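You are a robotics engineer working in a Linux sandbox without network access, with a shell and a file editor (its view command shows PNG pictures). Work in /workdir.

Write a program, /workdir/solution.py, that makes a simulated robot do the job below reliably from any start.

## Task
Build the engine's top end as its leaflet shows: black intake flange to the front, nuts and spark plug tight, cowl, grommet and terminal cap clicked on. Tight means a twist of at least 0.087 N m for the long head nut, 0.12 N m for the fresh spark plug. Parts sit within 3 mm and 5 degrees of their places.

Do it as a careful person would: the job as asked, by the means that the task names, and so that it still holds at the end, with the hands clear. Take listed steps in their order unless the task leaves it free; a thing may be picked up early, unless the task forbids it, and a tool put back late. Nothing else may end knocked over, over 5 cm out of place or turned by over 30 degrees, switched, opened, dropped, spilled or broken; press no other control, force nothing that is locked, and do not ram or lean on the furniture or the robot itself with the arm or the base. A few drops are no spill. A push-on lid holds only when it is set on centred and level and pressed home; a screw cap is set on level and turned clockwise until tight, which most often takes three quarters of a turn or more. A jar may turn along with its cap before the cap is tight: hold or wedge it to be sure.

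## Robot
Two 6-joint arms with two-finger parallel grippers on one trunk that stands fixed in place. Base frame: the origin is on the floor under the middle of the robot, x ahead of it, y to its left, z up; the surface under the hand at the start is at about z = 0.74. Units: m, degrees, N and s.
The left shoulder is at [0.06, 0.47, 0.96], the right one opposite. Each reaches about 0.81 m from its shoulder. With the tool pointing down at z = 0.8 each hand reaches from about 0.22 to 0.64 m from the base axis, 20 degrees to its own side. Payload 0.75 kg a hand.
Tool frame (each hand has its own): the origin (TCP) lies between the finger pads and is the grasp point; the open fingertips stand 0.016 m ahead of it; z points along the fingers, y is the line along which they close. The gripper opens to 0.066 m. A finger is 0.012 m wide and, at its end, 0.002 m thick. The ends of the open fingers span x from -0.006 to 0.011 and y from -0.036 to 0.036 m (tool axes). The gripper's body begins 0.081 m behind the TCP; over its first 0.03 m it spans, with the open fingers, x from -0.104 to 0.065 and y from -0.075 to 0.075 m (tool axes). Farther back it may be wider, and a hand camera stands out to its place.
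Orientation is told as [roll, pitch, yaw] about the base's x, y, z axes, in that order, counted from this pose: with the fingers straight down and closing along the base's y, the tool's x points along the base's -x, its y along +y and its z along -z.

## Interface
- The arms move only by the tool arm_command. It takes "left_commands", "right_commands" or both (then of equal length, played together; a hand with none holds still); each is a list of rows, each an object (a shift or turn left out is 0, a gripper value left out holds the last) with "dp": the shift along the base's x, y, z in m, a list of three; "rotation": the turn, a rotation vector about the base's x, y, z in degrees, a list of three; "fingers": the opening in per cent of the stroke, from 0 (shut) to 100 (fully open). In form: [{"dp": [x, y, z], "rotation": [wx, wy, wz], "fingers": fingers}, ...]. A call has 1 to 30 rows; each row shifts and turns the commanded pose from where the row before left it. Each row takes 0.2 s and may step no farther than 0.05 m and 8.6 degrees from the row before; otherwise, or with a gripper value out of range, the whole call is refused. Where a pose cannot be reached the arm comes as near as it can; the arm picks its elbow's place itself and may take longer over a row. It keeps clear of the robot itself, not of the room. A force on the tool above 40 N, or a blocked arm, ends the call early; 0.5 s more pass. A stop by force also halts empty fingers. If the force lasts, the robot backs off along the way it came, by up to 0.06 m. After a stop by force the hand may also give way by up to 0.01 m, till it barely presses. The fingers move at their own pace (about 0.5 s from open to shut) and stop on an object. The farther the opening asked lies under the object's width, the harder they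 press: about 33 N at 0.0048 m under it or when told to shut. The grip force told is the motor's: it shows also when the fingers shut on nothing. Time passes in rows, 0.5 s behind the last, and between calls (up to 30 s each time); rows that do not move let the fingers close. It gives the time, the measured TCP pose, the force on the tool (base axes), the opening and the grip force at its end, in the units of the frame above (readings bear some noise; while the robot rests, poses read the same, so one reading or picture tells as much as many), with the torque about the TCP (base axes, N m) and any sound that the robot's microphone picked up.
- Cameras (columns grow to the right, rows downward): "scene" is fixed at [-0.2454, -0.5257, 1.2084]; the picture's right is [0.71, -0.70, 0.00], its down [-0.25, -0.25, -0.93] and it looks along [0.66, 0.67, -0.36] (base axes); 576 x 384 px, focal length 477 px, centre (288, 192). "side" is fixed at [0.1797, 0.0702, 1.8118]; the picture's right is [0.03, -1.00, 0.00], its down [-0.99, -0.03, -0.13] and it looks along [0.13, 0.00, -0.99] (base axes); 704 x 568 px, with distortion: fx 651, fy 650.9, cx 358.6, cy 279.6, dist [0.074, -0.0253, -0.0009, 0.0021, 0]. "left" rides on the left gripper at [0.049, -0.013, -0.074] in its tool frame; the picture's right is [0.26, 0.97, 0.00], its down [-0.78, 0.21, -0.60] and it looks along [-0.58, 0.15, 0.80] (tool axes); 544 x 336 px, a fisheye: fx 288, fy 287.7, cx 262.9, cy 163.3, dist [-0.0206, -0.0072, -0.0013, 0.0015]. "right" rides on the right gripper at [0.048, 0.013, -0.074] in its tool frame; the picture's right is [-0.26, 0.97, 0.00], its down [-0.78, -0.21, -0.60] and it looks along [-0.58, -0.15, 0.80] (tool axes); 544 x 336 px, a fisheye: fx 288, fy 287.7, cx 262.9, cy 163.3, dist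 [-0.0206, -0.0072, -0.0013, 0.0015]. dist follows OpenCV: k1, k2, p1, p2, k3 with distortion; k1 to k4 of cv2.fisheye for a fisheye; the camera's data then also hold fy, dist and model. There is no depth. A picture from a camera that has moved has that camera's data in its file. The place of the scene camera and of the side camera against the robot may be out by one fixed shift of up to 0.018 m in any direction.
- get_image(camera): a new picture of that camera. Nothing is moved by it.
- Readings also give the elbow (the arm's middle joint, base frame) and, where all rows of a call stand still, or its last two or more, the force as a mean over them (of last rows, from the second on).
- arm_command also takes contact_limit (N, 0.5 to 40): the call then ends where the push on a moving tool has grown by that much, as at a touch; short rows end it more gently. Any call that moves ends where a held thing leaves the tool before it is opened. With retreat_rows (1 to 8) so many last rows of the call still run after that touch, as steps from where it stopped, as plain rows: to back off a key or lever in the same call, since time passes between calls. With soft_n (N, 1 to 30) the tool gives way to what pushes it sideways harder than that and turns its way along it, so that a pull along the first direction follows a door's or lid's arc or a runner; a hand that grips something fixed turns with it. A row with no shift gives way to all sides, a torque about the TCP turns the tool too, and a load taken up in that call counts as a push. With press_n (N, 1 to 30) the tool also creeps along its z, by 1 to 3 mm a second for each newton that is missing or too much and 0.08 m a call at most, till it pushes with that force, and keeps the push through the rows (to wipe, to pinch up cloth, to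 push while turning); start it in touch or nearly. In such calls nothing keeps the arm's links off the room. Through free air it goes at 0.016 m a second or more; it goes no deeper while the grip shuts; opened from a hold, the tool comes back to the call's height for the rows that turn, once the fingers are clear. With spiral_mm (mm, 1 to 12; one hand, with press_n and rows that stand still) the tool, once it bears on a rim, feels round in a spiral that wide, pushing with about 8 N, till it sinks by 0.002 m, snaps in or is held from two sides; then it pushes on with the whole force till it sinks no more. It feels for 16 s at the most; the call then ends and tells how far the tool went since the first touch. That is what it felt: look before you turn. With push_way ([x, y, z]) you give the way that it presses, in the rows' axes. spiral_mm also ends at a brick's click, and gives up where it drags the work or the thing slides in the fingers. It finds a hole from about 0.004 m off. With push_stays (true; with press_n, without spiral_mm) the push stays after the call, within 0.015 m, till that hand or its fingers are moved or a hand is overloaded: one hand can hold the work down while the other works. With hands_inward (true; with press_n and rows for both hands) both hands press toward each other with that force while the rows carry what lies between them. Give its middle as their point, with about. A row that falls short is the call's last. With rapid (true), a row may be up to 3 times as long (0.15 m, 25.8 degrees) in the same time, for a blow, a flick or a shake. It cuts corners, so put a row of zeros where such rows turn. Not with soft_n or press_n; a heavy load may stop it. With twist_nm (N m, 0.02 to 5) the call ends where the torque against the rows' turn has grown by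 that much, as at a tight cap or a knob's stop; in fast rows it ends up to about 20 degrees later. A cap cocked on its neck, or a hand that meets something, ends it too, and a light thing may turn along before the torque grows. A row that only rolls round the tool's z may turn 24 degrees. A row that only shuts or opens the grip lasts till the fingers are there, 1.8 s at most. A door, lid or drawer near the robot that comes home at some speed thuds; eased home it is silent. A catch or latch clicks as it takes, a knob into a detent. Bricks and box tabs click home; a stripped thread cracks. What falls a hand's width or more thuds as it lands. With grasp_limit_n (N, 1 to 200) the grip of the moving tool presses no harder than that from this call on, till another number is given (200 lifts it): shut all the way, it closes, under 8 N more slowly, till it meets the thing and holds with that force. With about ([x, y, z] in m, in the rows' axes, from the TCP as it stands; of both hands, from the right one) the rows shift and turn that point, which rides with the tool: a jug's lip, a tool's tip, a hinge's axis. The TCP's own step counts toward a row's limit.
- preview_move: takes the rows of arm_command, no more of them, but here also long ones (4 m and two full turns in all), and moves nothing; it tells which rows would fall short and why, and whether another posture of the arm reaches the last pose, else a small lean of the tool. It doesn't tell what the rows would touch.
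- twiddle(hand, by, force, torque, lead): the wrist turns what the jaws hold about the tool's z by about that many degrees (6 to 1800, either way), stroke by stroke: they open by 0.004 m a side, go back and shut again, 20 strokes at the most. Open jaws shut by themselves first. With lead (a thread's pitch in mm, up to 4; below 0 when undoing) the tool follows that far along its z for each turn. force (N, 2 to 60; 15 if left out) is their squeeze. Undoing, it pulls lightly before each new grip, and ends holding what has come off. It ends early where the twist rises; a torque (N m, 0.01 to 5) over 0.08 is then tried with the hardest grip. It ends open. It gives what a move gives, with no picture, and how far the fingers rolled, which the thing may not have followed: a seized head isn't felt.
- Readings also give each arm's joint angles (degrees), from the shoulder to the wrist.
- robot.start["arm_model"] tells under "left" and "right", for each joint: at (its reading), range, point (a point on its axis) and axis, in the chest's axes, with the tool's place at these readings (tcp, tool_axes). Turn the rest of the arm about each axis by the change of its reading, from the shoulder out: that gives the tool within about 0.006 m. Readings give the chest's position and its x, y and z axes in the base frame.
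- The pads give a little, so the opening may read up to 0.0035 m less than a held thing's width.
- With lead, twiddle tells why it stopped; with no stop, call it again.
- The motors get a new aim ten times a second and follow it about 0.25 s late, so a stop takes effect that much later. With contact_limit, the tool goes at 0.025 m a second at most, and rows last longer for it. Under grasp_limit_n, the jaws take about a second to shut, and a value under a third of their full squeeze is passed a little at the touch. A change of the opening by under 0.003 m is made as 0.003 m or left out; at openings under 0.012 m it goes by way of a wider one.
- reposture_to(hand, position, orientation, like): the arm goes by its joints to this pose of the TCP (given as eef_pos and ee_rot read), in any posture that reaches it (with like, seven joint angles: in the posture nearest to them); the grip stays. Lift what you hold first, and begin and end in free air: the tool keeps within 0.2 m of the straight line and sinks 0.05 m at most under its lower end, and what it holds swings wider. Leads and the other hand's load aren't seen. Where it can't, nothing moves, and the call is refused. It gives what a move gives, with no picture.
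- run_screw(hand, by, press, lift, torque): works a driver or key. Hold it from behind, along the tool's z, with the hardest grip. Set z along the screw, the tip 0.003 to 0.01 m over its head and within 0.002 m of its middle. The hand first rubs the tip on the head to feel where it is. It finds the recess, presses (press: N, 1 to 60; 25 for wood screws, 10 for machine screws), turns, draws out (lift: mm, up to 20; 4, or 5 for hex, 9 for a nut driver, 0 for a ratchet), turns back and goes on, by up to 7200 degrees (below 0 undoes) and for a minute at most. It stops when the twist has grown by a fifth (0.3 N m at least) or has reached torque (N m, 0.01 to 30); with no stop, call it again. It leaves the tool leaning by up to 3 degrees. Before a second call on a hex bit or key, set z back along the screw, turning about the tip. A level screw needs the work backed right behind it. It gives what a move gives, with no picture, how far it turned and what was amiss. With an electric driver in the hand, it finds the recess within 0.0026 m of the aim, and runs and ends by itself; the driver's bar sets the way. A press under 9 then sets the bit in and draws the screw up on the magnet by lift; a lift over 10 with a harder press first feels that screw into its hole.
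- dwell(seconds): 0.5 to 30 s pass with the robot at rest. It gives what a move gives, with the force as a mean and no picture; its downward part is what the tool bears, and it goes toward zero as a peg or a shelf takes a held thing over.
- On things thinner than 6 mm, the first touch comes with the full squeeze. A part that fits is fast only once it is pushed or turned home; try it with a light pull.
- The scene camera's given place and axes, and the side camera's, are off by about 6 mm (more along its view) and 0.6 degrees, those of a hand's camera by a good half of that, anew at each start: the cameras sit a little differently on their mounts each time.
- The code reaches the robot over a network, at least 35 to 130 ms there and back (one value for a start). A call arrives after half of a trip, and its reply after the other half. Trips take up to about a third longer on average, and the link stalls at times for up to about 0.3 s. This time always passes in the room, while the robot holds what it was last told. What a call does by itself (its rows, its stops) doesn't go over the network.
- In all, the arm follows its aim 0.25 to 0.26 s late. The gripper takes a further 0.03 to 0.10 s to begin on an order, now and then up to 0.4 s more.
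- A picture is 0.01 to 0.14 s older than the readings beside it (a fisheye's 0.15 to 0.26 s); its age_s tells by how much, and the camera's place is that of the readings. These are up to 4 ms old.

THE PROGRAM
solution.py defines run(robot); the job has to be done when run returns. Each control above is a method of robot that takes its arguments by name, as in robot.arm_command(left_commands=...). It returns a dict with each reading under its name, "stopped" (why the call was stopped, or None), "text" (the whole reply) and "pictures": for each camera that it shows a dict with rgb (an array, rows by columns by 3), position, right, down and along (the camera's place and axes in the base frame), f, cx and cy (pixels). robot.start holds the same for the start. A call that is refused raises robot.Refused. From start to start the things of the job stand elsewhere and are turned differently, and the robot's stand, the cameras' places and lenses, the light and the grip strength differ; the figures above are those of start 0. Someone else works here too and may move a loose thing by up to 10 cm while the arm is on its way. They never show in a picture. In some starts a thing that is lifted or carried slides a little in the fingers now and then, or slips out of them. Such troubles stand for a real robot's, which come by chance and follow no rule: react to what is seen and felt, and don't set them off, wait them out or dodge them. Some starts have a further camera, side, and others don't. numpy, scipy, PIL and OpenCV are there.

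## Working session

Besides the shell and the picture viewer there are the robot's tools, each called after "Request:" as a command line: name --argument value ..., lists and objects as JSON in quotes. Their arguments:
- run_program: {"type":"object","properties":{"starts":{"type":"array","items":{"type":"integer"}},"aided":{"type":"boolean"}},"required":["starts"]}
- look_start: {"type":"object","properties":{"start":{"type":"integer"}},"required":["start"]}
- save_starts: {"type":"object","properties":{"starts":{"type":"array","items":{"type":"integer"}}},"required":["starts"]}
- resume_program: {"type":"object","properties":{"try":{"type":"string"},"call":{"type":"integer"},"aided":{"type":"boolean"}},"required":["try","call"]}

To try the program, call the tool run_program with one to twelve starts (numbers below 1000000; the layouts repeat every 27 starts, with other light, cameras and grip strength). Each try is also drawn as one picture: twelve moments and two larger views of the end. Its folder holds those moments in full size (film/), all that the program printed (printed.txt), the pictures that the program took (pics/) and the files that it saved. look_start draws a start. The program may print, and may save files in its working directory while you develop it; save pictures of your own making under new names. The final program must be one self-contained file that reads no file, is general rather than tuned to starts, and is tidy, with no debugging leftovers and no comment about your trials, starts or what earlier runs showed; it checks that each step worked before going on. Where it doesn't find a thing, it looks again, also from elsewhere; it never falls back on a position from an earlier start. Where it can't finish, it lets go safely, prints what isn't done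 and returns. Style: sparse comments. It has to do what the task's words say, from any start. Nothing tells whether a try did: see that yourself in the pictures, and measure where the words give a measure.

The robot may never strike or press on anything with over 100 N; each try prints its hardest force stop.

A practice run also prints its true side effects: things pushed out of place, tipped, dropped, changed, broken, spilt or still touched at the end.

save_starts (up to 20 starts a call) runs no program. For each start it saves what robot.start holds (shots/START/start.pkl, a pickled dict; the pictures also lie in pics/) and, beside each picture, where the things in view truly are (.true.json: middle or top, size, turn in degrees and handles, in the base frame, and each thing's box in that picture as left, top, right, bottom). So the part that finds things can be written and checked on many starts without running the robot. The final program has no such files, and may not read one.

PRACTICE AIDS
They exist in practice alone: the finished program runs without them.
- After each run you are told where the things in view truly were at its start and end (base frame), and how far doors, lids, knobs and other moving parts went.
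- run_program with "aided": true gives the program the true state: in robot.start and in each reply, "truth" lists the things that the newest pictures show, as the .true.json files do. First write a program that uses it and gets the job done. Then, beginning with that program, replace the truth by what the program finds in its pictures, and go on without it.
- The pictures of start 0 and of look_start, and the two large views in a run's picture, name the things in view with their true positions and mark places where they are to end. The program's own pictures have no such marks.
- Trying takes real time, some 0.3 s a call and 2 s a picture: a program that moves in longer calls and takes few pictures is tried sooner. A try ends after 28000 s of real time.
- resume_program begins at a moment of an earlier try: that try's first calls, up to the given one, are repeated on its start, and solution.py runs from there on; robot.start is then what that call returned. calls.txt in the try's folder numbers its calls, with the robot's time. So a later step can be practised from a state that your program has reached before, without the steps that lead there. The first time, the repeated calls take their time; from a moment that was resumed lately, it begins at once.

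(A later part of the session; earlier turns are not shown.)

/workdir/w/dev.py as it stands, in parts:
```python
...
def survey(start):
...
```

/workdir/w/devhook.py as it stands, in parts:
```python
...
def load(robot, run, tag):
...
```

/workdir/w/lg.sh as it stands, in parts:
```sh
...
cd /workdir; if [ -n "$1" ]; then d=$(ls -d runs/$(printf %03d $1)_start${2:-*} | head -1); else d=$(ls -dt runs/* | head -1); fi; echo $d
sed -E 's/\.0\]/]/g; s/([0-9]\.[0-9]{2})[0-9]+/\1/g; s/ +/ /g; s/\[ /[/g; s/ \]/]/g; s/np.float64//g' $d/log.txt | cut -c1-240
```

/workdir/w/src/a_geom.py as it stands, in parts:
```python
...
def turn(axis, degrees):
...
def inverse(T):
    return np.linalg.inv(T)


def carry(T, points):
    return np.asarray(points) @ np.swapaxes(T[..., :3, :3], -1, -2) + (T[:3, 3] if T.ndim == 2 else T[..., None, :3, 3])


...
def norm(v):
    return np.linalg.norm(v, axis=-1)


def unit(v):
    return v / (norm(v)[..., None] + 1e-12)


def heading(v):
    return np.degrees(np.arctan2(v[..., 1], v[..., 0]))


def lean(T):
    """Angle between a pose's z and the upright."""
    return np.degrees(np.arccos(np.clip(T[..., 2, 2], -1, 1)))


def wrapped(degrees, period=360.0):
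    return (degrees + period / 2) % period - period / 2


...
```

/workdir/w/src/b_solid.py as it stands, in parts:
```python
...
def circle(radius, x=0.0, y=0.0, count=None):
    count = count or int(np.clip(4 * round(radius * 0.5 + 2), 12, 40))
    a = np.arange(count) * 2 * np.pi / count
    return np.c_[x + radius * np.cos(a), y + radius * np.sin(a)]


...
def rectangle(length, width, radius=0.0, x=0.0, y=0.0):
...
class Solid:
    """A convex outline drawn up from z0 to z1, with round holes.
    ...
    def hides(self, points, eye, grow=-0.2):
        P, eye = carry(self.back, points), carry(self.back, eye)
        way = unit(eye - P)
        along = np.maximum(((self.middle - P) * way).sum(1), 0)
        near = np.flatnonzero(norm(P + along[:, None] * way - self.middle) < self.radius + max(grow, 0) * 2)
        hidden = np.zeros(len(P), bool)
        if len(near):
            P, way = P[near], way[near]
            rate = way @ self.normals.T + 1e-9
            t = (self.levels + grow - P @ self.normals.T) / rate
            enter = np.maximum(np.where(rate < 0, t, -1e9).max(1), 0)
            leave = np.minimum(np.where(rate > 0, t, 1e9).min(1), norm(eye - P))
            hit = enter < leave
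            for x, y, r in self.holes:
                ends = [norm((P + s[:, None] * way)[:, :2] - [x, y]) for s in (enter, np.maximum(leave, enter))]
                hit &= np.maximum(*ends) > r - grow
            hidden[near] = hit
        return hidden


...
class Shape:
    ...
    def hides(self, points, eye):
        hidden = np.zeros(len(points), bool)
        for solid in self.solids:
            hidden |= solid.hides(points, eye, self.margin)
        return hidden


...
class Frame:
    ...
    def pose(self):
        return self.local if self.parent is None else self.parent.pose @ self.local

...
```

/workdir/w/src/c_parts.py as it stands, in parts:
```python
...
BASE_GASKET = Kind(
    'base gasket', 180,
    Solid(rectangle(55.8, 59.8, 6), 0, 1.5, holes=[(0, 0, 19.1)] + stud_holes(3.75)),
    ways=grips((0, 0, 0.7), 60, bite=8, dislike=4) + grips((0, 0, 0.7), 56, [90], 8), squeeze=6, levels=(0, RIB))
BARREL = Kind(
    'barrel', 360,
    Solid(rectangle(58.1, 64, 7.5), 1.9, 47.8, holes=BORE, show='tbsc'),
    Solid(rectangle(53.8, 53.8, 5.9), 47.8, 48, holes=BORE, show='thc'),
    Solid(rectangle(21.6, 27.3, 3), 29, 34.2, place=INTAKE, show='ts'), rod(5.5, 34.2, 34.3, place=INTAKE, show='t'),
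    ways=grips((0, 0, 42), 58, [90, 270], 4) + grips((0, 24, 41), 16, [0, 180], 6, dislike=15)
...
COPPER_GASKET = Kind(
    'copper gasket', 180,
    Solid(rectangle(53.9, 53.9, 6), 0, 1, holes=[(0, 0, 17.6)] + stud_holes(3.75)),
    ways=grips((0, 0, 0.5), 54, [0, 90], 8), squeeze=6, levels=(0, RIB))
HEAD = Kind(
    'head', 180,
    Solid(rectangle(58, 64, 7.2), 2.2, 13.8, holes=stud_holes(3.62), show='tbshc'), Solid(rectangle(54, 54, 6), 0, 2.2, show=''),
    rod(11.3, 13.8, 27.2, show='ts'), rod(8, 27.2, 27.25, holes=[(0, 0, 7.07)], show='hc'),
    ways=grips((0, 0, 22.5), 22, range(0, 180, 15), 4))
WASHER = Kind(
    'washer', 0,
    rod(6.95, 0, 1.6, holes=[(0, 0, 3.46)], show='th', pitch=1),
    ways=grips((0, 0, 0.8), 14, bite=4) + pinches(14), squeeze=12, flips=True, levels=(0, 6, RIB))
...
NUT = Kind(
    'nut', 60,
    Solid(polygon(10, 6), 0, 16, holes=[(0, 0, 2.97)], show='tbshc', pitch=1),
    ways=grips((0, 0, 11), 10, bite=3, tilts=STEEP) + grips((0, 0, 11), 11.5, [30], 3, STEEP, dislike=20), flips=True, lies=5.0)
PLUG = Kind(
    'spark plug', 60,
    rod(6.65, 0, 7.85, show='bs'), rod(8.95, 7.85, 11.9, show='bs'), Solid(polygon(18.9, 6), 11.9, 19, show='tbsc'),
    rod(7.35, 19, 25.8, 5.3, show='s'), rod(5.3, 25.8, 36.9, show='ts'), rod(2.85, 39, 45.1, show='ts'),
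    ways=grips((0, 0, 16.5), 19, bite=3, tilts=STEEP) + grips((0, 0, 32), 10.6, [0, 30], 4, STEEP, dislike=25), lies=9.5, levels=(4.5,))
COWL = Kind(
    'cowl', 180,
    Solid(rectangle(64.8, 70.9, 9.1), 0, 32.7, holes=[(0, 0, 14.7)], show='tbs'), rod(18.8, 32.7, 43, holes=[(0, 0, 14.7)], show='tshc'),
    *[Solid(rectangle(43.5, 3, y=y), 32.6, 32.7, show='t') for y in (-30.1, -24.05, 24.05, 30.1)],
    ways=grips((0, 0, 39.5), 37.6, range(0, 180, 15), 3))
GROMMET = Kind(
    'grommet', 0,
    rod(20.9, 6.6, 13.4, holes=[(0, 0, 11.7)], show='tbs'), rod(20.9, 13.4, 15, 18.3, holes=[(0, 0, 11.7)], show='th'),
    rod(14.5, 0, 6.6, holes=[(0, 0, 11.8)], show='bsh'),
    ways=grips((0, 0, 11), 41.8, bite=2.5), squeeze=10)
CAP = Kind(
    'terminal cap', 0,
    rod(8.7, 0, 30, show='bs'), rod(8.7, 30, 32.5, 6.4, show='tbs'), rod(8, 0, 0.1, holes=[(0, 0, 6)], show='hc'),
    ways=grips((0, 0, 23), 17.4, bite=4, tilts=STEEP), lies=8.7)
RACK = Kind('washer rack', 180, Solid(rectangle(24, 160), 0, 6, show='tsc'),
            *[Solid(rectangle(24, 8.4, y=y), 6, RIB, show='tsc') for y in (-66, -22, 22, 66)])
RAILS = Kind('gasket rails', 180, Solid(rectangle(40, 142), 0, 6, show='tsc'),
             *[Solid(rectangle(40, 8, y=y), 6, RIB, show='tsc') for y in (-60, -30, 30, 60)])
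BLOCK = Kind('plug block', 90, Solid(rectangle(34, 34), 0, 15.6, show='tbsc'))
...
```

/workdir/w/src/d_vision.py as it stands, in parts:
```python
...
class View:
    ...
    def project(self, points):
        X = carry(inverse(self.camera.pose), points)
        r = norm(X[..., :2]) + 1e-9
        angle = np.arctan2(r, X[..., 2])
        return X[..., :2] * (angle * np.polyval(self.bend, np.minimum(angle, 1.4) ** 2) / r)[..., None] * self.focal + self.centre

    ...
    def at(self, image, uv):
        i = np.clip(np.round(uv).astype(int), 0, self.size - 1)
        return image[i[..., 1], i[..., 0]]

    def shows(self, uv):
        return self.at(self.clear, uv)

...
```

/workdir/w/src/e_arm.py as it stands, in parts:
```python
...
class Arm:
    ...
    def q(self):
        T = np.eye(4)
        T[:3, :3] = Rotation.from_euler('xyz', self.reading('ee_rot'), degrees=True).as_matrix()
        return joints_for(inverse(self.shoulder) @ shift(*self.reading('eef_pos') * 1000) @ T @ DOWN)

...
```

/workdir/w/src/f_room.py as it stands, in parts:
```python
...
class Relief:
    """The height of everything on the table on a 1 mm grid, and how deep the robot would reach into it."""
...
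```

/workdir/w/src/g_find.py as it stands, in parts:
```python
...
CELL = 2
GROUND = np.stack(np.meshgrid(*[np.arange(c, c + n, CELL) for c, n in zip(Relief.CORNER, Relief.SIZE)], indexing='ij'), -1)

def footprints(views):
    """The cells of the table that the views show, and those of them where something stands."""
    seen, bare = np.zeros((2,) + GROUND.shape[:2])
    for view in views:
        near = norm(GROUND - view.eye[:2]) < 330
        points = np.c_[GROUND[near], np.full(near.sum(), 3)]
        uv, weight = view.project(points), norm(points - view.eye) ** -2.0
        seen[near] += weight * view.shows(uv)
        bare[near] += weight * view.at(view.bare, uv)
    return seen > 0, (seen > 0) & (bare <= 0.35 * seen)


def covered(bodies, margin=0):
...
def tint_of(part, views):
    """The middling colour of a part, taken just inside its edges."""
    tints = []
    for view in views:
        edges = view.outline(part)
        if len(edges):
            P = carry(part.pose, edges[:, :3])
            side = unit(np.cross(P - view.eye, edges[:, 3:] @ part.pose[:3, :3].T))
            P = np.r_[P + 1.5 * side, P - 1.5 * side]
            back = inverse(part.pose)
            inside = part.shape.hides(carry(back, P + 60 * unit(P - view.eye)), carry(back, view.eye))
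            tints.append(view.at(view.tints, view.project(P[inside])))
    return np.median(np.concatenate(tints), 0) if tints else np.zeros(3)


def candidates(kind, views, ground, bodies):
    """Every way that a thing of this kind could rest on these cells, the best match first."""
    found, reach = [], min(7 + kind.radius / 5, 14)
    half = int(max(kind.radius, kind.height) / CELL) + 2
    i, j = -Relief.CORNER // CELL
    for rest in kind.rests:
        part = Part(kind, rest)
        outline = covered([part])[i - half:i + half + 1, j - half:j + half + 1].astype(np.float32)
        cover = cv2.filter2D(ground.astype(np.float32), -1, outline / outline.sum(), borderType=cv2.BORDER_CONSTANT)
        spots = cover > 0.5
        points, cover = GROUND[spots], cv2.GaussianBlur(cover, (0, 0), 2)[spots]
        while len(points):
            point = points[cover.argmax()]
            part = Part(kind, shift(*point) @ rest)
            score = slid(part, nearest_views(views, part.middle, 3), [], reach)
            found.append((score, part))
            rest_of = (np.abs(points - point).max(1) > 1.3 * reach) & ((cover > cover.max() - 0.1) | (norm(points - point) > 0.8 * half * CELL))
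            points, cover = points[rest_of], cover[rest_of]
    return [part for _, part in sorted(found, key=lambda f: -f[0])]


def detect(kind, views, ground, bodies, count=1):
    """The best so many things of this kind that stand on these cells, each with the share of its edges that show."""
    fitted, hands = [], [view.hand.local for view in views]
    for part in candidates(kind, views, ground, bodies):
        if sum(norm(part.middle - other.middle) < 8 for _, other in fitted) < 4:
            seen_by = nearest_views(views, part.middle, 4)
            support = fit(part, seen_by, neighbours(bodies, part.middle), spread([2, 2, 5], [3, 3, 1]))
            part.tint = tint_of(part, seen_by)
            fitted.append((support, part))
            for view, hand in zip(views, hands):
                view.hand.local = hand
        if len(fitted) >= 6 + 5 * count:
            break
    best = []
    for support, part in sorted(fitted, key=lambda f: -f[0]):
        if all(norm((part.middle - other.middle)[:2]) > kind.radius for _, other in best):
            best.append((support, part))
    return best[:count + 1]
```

View /workdir/w/m.png

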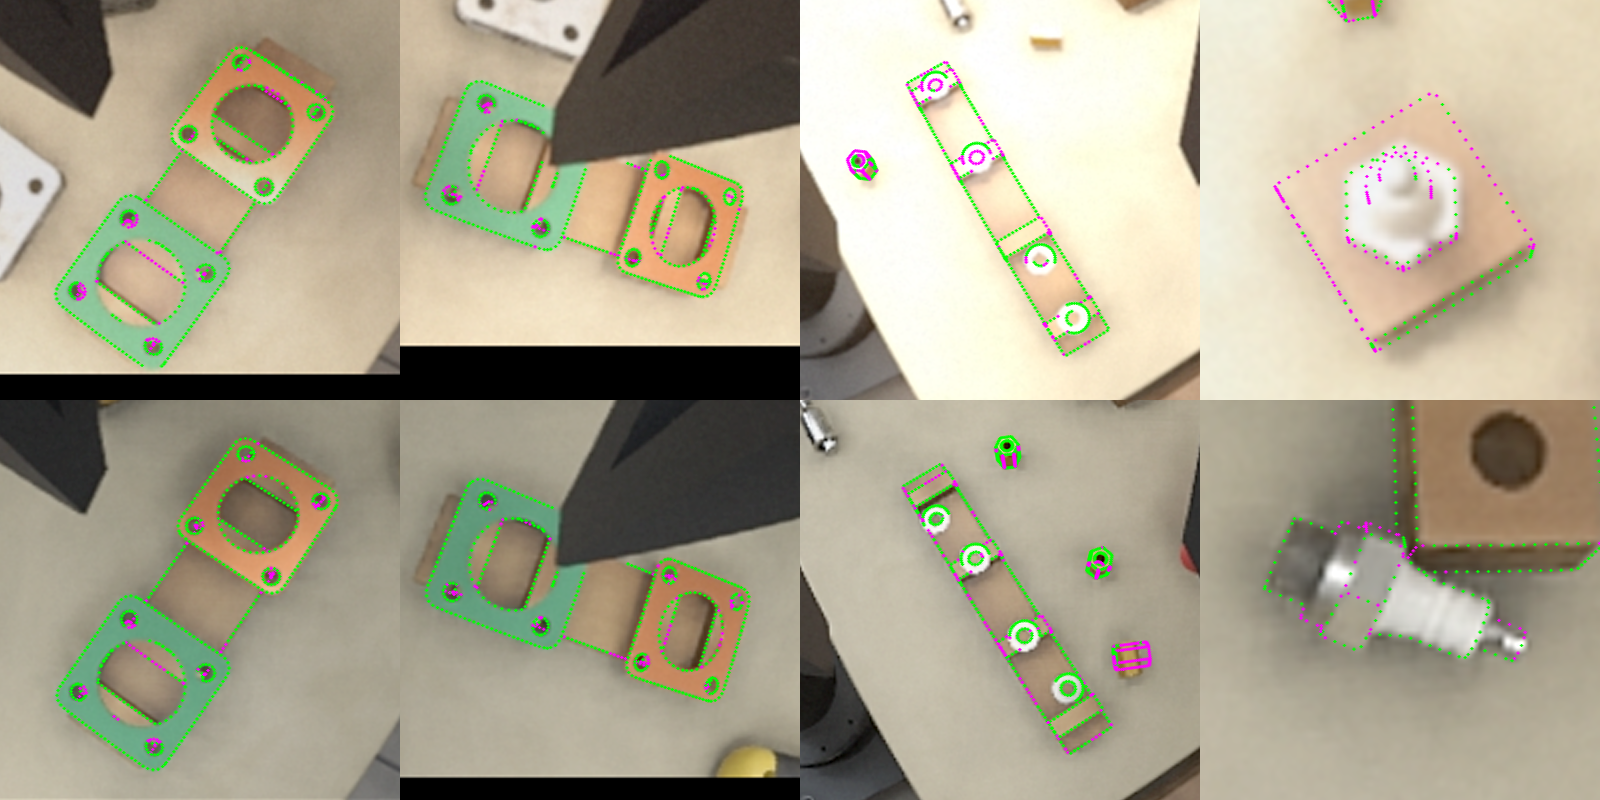

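```bash
cd /workdir; python - <<'E'
p='w/src/c_parts.py'; s=open(p).read()
s=s.replace("Solid(rectangle(40, 142), 0, 6, show='tsc')","Solid(rectangle(40, 160), 0, 6, show='tsc')"); open(p,'w').write(s)
p='w/src/g_find.py'; s=open(p).read()
s=s.replace('''def candidates(kind''','''def intake_evidence(barrel, views, blockers):
    """Above 0 where the views show the orange intake port on the side where the barrel's frame has it."""
    total = 0.0
    for side in 1, -1:
        port = carry(barrel.pose, [(-34.5 * side, y, 24 + z) for y, z in circle(2, count=4)])
        for view in views:
            facing, uv = unit(view.eye - port[0]) @ barrel.pose[:3, 0] * -side, view.project(port)
            if facing > 0.3 and view.shows(uv).all() and not any(hidden(b, port, view.eye).any() for b in blockers if b is not barrel):
                _, red, blue = view.at(view.tints, uv).mean(0)
                total += side * facing * np.clip(red - blue - 0.35, -0.3, 0.6)
    return total


def candidates(kind''')
s=s.replace('''            back = inverse(part.pose)
            inside = part.shape.hides(carry(back, P + 60 * unit(P - view.eye)), carry(back, view.eye))
''','''            inside = hidden(part, P + 60 * unit(P - view.eye), view.eye)
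''')
s=s.replace('''def candidates(kind, views, ground, bodies):''','''def candidates(kind, views, ground):''').replace("candidates(kind, views, ground, bodies)","candidates(kind, views, ground)")
s=s.replace('''            found.append((score, part))
''','''            if ground[cell(part.middle)] or kind.radius > 15:
                found.append((score, part))
''')
s=s.replace('''def footprints(views):''','''def cell(point):
    return tuple(np.clip(np.round((point[:2] - Relief.CORNER) / CELL).astype(int), 0, np.array(GROUND.shape[:2]) - 1))


def footprints(views):''')
s=s.replace('''            part.tint = tint_of(part, seen_by)
''','''            part.tint = tint_of(part, seen_by)
            if kind is BARREL:
                part.ev = intake_evidence(part, views, bodies)
                if part.ev < 0: part.local = part.local @ turn('z', 180)
''').replace("return best[:count + 1]","return best[:count + 2]")
open(p,'w').write(s)
p='w/src/b_solid.py'; s=open(p).read()
s+='''

def hidden(body, points, eye):
    back = inverse(body.pose)
    return body.shape.hides(carry(back, points), carry(back, eye))
'''
s=s.replace("        hidden = np.zeros(len(P), bool)","        out = np.zeros(len(P), bool)").replace("            hidden[near] = hit\n        return hidden","            out[near] = hit\n        return out")
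s=s.replace('''        hidden = np.zeros(len(points), bool)
        for solid in self.solids:
            hidden |= solid.hides(points, eye, self.margin)
        return hidden''','''        out = np.zeros(len(points), bool)
        for solid in self.solids:
            out |= solid.hides(points, eye, self.margin)
        return out''')
open(p,'w').write(s)
E
cat > w/u4.py <<'E'
exec(open('w/dev.py').read())
cv2.setNumThreads(1)
for s in map(int,sys.argv[1:]):
    b,V=survey(s); t=time.time(); seen,occ=footprints(V); truth=b.parts+b.fixtures
    x,y=np.moveaxis(GROUND,-1,0); occ&=(x>-222)&(y>-330)&(y<400)&~((x>160)&(y>-150)&(y<130))&(x<240)
    known=[b.engine]; res=[]
    for kind,n in ((BARREL,1),(COWL,1),(HEAD,1),(BASE_GASKET,1),(COPPER_GASKET,1),(GROMMET,1),(RAILS,1),(RACK,1),(BLOCK,1),(CAP,1),(PLUG,1),(NUT,4),(WASHER,4)):
        on={RAILS:(BASE_GASKET,COPPER_GASKET),PLUG:(BLOCK,),WASHER:(RACK,)}.get(kind,())
        g=occ&~covered([k for k in known if getattr(k,'kind',0) not in on],4)
        R=detect(kind,V,g,known,n)
        for i,(sup,p) in enumerate(R):
            tp=min([q for q in truth if q.kind is kind],key=lambda q:norm(q.middle-p.middle))
            dy=wrapped(heading(p.pose[:,0])-heading(tp.pose[:,0]),kind.period or 1) if lean(tp.pose)<20 and kind is not NUT else lean(p.pose)-lean(tp.pose)
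            res.append(dict(s=s,kind=kind.name,i=i,n=n,sup=sup,d=p.middle-tp.middle,a=dy,tint=p.tint,pose=p.pose,ev=getattr(p,'ev',0),mid=p.middle))
            if i<n and norm(tp.middle-p.middle)<10: known.append(p)
    pickle.dump(res,open('/tmp/det%d.pkl'%s,'wb'))
E
cat > w/u6.py <<'E'
import pickle,glob,numpy as np
np.set_printoptions(precision=2,suppress=True,linewidth=200)
R=[r for f in sorted(glob.glob('/tmp/det*.pkl')) for r in pickle.load(open(f,'rb'))]; N=len({r['s'] for r in R})
for k in dict.fromkeys(r['kind'] for r in R):
    T=[r for r in R if r['kind']==k and np.linalg.norm(r['d'])<10]; F=[r for r in R if r['kind']==k and np.linalg.norm(r['d'])>=10]
    t=np.array([r['tint'] for r in T]); 
    print('%-13s %d/%d'%(k,len(T),N*T[0]['n']),'sup',np.sort([r['sup'] for r in T])[:4],'false',np.sort([r['sup'] for r in F])[::-1][:4],'tint',t.min(0),t.max(0))
    print('     off:',[(r['s'],r['i'],round(r['sup'],2),np.round(r['d']).tolist(),round(r['a'])) for r in T if np.linalg.norm(r['d'])>3.5 or abs(r['a'])>12 and k!='copper gasket' or r['i']>=r['n']])
    if k=='barrel': print(np.sort([abs(r['ev']) for r in T]))
    if k in('nut','washer','spark plug'): print('     false:',[(r['s'],r['i'],round(r['sup'],2),np.round(r['mid']).astype(int).tolist(),np.round(r['tint'].astype(float),1).tolist()) for r in sorted(F,key=lambda r:-r['sup'])[:8]])
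E
export OMP_NUM_THREADS=1 OPENBLAS_NUM_THREADS=1; (python w/u4.py $(seq 108 121) > /tmp/a.log 2>&1 &  python w/u4.py $(seq 122 134) > /tmp/b.log 2>&1; wait; cat /tmp/a.log /tmp/b.log; python w/u6.py | sed 's/np.float64//g')
```

```text
Still running in the background as job /tmp/bash_jobs.1000/d2ceb97ea11b (pid 7017).
```

```bash
cd /workdir; grep -h STOP runs/0[1-3]*/log.txt | sed -E 's/^\[[0-9|]+\] //' | cut -c1-230 | sort | uniq -c | sort -rn | head -12; grep -h SOUND runs/03*/log.txt | head -3 | cut -c1-200; ls /tmp/det*.pkl | wc -l
```

```text
      1 STOP arm_command stopped in row 6 (left hand): the held thing left the tool; the commanded pose is now the measured one []
      1 STOP arm_command stopped in row 1 (right hand): the force on the tool passed its limit at 41 N (the readings are from after the stop); the commanded pose is now the measured one []
      1 STOP arm_command stopped in row 1 (right hand): the force on the tool passed its limit at 40 N (the readings are from after the stop); the commanded pose is now the measured one []
      1 STOP arm_command None ['right hand out of reach, approached as far as the arm can: row 8 (row 8: joint 4, 6 at its end (1 is at the shoulder); short by 0.026 m and 4.0 degrees)']
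      1 STOP arm_command None ["right hand out of reach, approached as far as the arm can: row 4 (row 4: the arm would meet the robot's body; short by 0.005 m and 0.0 degrees)"]
      1 STOP arm_command None ["right hand out of reach, approached as far as the arm can: row 1 (row 1: the arm would meet the robot's body; short by 0.004 m and 1.0 degrees)"]
[1188|30] SOUND {} ['heard: snap']
[1267|15] SOUND {} ['heard: snap']
[1268|15] SOUND {} ['heard: snap']
20
```

```bash
cat /tmp/bash_jobs.1000/d2ceb97ea11b/stdout /tmp/bash_jobs.1000/d2ceb97ea11b/stderr | sed 's/\.0\b//g' | cut -c1-700
```

```text
barrel        27/27 sup [0.7  0.72 0.72 0.72] false [0.39 0.38 0.38 0.37] tint [-0.26 -0.06  0.05] [-0.02 -0.01  0.12]
     off: [(130, 0, (0.82), [0, 0, -1], 180)]
[0.   0.   0.   0.   0.09 0.12 0.13 0.16 0.17 0.21 0.25 0.38 0.44 0.46 0.47 0.48 0.49 0.64 0.65 0.69 0.7  0.77 0.91 1.06 1.07 1.22 1.52]
cowl          27/27 sup [0.82 0.82 0.83 0.85] false [0.3  0.29 0.28 0.28] tint [-1.    0.66  0.17] [-0.76  1.02  0.22]
     off: []
head          27/27 sup [0.57 0.68 0.71 0.74] false [0.49 0.49 0.49 0.48] tint [-0.39 -0.06  0.09] [ 0.08 -0.03  0.13]
     off: []
base gasket   27/27 sup [0.86 0.87 0.89 0.89] false [0.6  0.56 0.55 0.55] tint [-0.02 -0.52 -0.11] [ 0.09 -0.47 -0.1 ]
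     off: []
copper gasket 27/27 sup [0.85 0.87 0.88 0.89] false [0.36 0.36 0.34 0.3 ] tint [-0.33  0.18 -0.22] [-0.12  0.37 -0.16]
     off: []
grommet       27/27 sup [0.87 0.88 0.88 0.9 ] false [0.39 0.36 0.36 0.35] tint [-1.14 -0.06  0.04] [-0.97  0.05  0.12]
     off: []
gasket rails  27/27 sup [0.42 0.43 0.44 0.44] false [0.4  0.39 0.39 0.39] tint [-0.23  0.03 -0.14] [-0.08  0.15 -0.11]
     off: [(109, 0, (0.42), [-6, 1, 0], 0), (111, 0, (0.45), [-6, 1, 0], 0), (116, 0, (0.52), [-7, 1, -0], 0), (117, 0, (0.44), [-6, -0, 0], 1), (118, 0, (0.43), [-7, 0, 1], 0), (121, 0, (0.5), [-6, 1, 0], -1), (123, 0, (0.51), [-6, 1, 0], -1), (124, 0, (0.51), [-9, 1, 0], 0), (132, 0, (0.44), [-5, 1, -0], -1)]
washer rack   27/27 sup [0.57 0.58 0.58 0.6 ] false [0.41 0.41 0.4  0.39] tint [-0.29  0.1  -0.11] [-0.16  0.13 -0.06]
     off: []
plug block    27/27 sup [0.67 0.7  0.71 0.72] false [0.54 0.53 0.5  0.5 ] tint [-0.5   0.1  -0.18] [-0.3   0.16 -0.1 ]
     off: []
terminal cap  27/27 sup [0.82 0.82 0.83 0.84] false [0.59 0.56 0.56 0.53] tint [-0.63  0.36 -0.52] [-0.25  0.48 -0.38]
     off: []
spark plug    27/27 sup [0.51 0.52 0.54 0.54] false [0.4  0.4  0.38 0.37] tint [-0.29 -0.04  0.03] [0.05 0.02 0.1 ]
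     off: []
     false: [(125, 1, (0.4), [-164, -72, 8], [-0.2, -0, 0]), (110, 1, (0.4), [196, -180, 9], [0.1, -0.1, 0.1]), (118, 1, (0.38), [185, -180, 9], [0, -0.1, 0.1]), (127, 1, (0.37), [151, -116, 9], [0.1, -0.1, 0.1]), (121, 1, (0.36), [170, 165, 9], [0, -0.1, 0.1]), (129, 1, (0.36), [157, 14, 9], [-0, -0.1, 0.1]), (129, 2, (0.36), [155, 3, 11], [0, -0.1, 0.1]), (120, 1, (0.36), [157, -45, 9], [0.1, -0.1, 0.1])]
nut           107/108 sup [0.46 0.47 0.47 0.51] false [0.77 0.53 0.53 0.52] tint [-0.52 -0.01 -0.5 ] [ 0.    0.16 -0.15]
     off: [(121, 4, (0.47), [-1, -0, -1], 3), (123, 5, (0.47), [1, 0, 0], 1), (124, 4, (0.53), [-0, 0, -0], 1), (126, 4, (0.46), [0, 0, 0], 2)]
     false: [(124, 0, (0.77), [71, 16, 5], [-0.2, -0, 0.1]), (120, 4, (0.53), [176, 266, 5], [0.1, -0, 0.1]), (122, 4, (0.53), [-144, -108, 5], [-0.3, -0.1, 0.1]), (129, 4, (0.52), [-173, -100, 5], [-0.4, -0, 0.1]), (132, 4, (0.52), [-194, -106, 6], [-0.3, -0, 0.1]), (119, 4, (0.52), [-159, -93, 5], [-0.2, -0, 0.1]), (115, 4, (0.52), [203, 192, 7], [-0.2, 0.2, 0.1]), (116, 4, (0.51), [220, -200, 8], [-0.8, 0.3, 0.1])]
washer        96/108 sup [0.76 0.79 0.81 0.82] false [1.   0.95 0.94 0.93] tint [-0.48 -0.11  0.04] [0.49 0.04 0.22]
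     off: [(108, 0, (1), [0, -1, -9], 0), (111, 2, (1), [1, -1, -9], 0), (112, 2, (0.94), [0, 1, -5], 0), (112, 3, (0.88), [-0, 2, -5], 0), (114, 4, (0.85), [-0, 0, -1], 0), (115, 1, (1), [1, -0, -9], 0), (117, 1, (1), [1, -0, -9], 0), (117, 3, (1), [0, -2, -9], 0), (117, 4, (0.76), [-1, -0, 1], 9), (119, 2, (1), [-3, 2, -5], 0), (121, 5, (0.79), [-0, -0, 1], 0), (122, 1, (1), [0, 1, -5], 0), (123, 0, (1), [0, -0, -6], 0), (123, 1, (1), [0, -2, -6], 0), (124, 3, (0.9), [0, 1, -5], 0), (125, 4, (0.87), [-0, -0, 1], 0), (126, 1, (1), [0, -1, -5], 0), (126, 2, (0.94), [1, 1, -5], 0), (127, 0, (1), [0, -0, -6], 0), (127, 1, (1), [0, -1, -9], 0), (128, 1, (0.89), [0, -1, -9], 0), (132, 1, (1), [0
     false: [(117, 2, (1), [-153, -299, 1], [0.1, -0, 0.1]), (110, 1, (0.95), [194, -241, 11], [0, -0.1, 0.1]), (110, 3, (0.94), [189, -161, 12], [0.1, -0.1, 0.1]), (110, 4, (0.93), [192, -206, 11], [0.1, -0.1, 0.1]), (128, 0, (0.91), [195, -177, 11], [0.2, -0.1, 0.1]), (110, 5, (0.91), [193, -226, 11], [0.1, -0.1, 0.1]), (125, 0, (0.9), [154, -225, 11], [0.2, -0.1, 0.1]), (131, 4, (0.9), [181, 229, 11], [0.1, 0, 0.1])]
```

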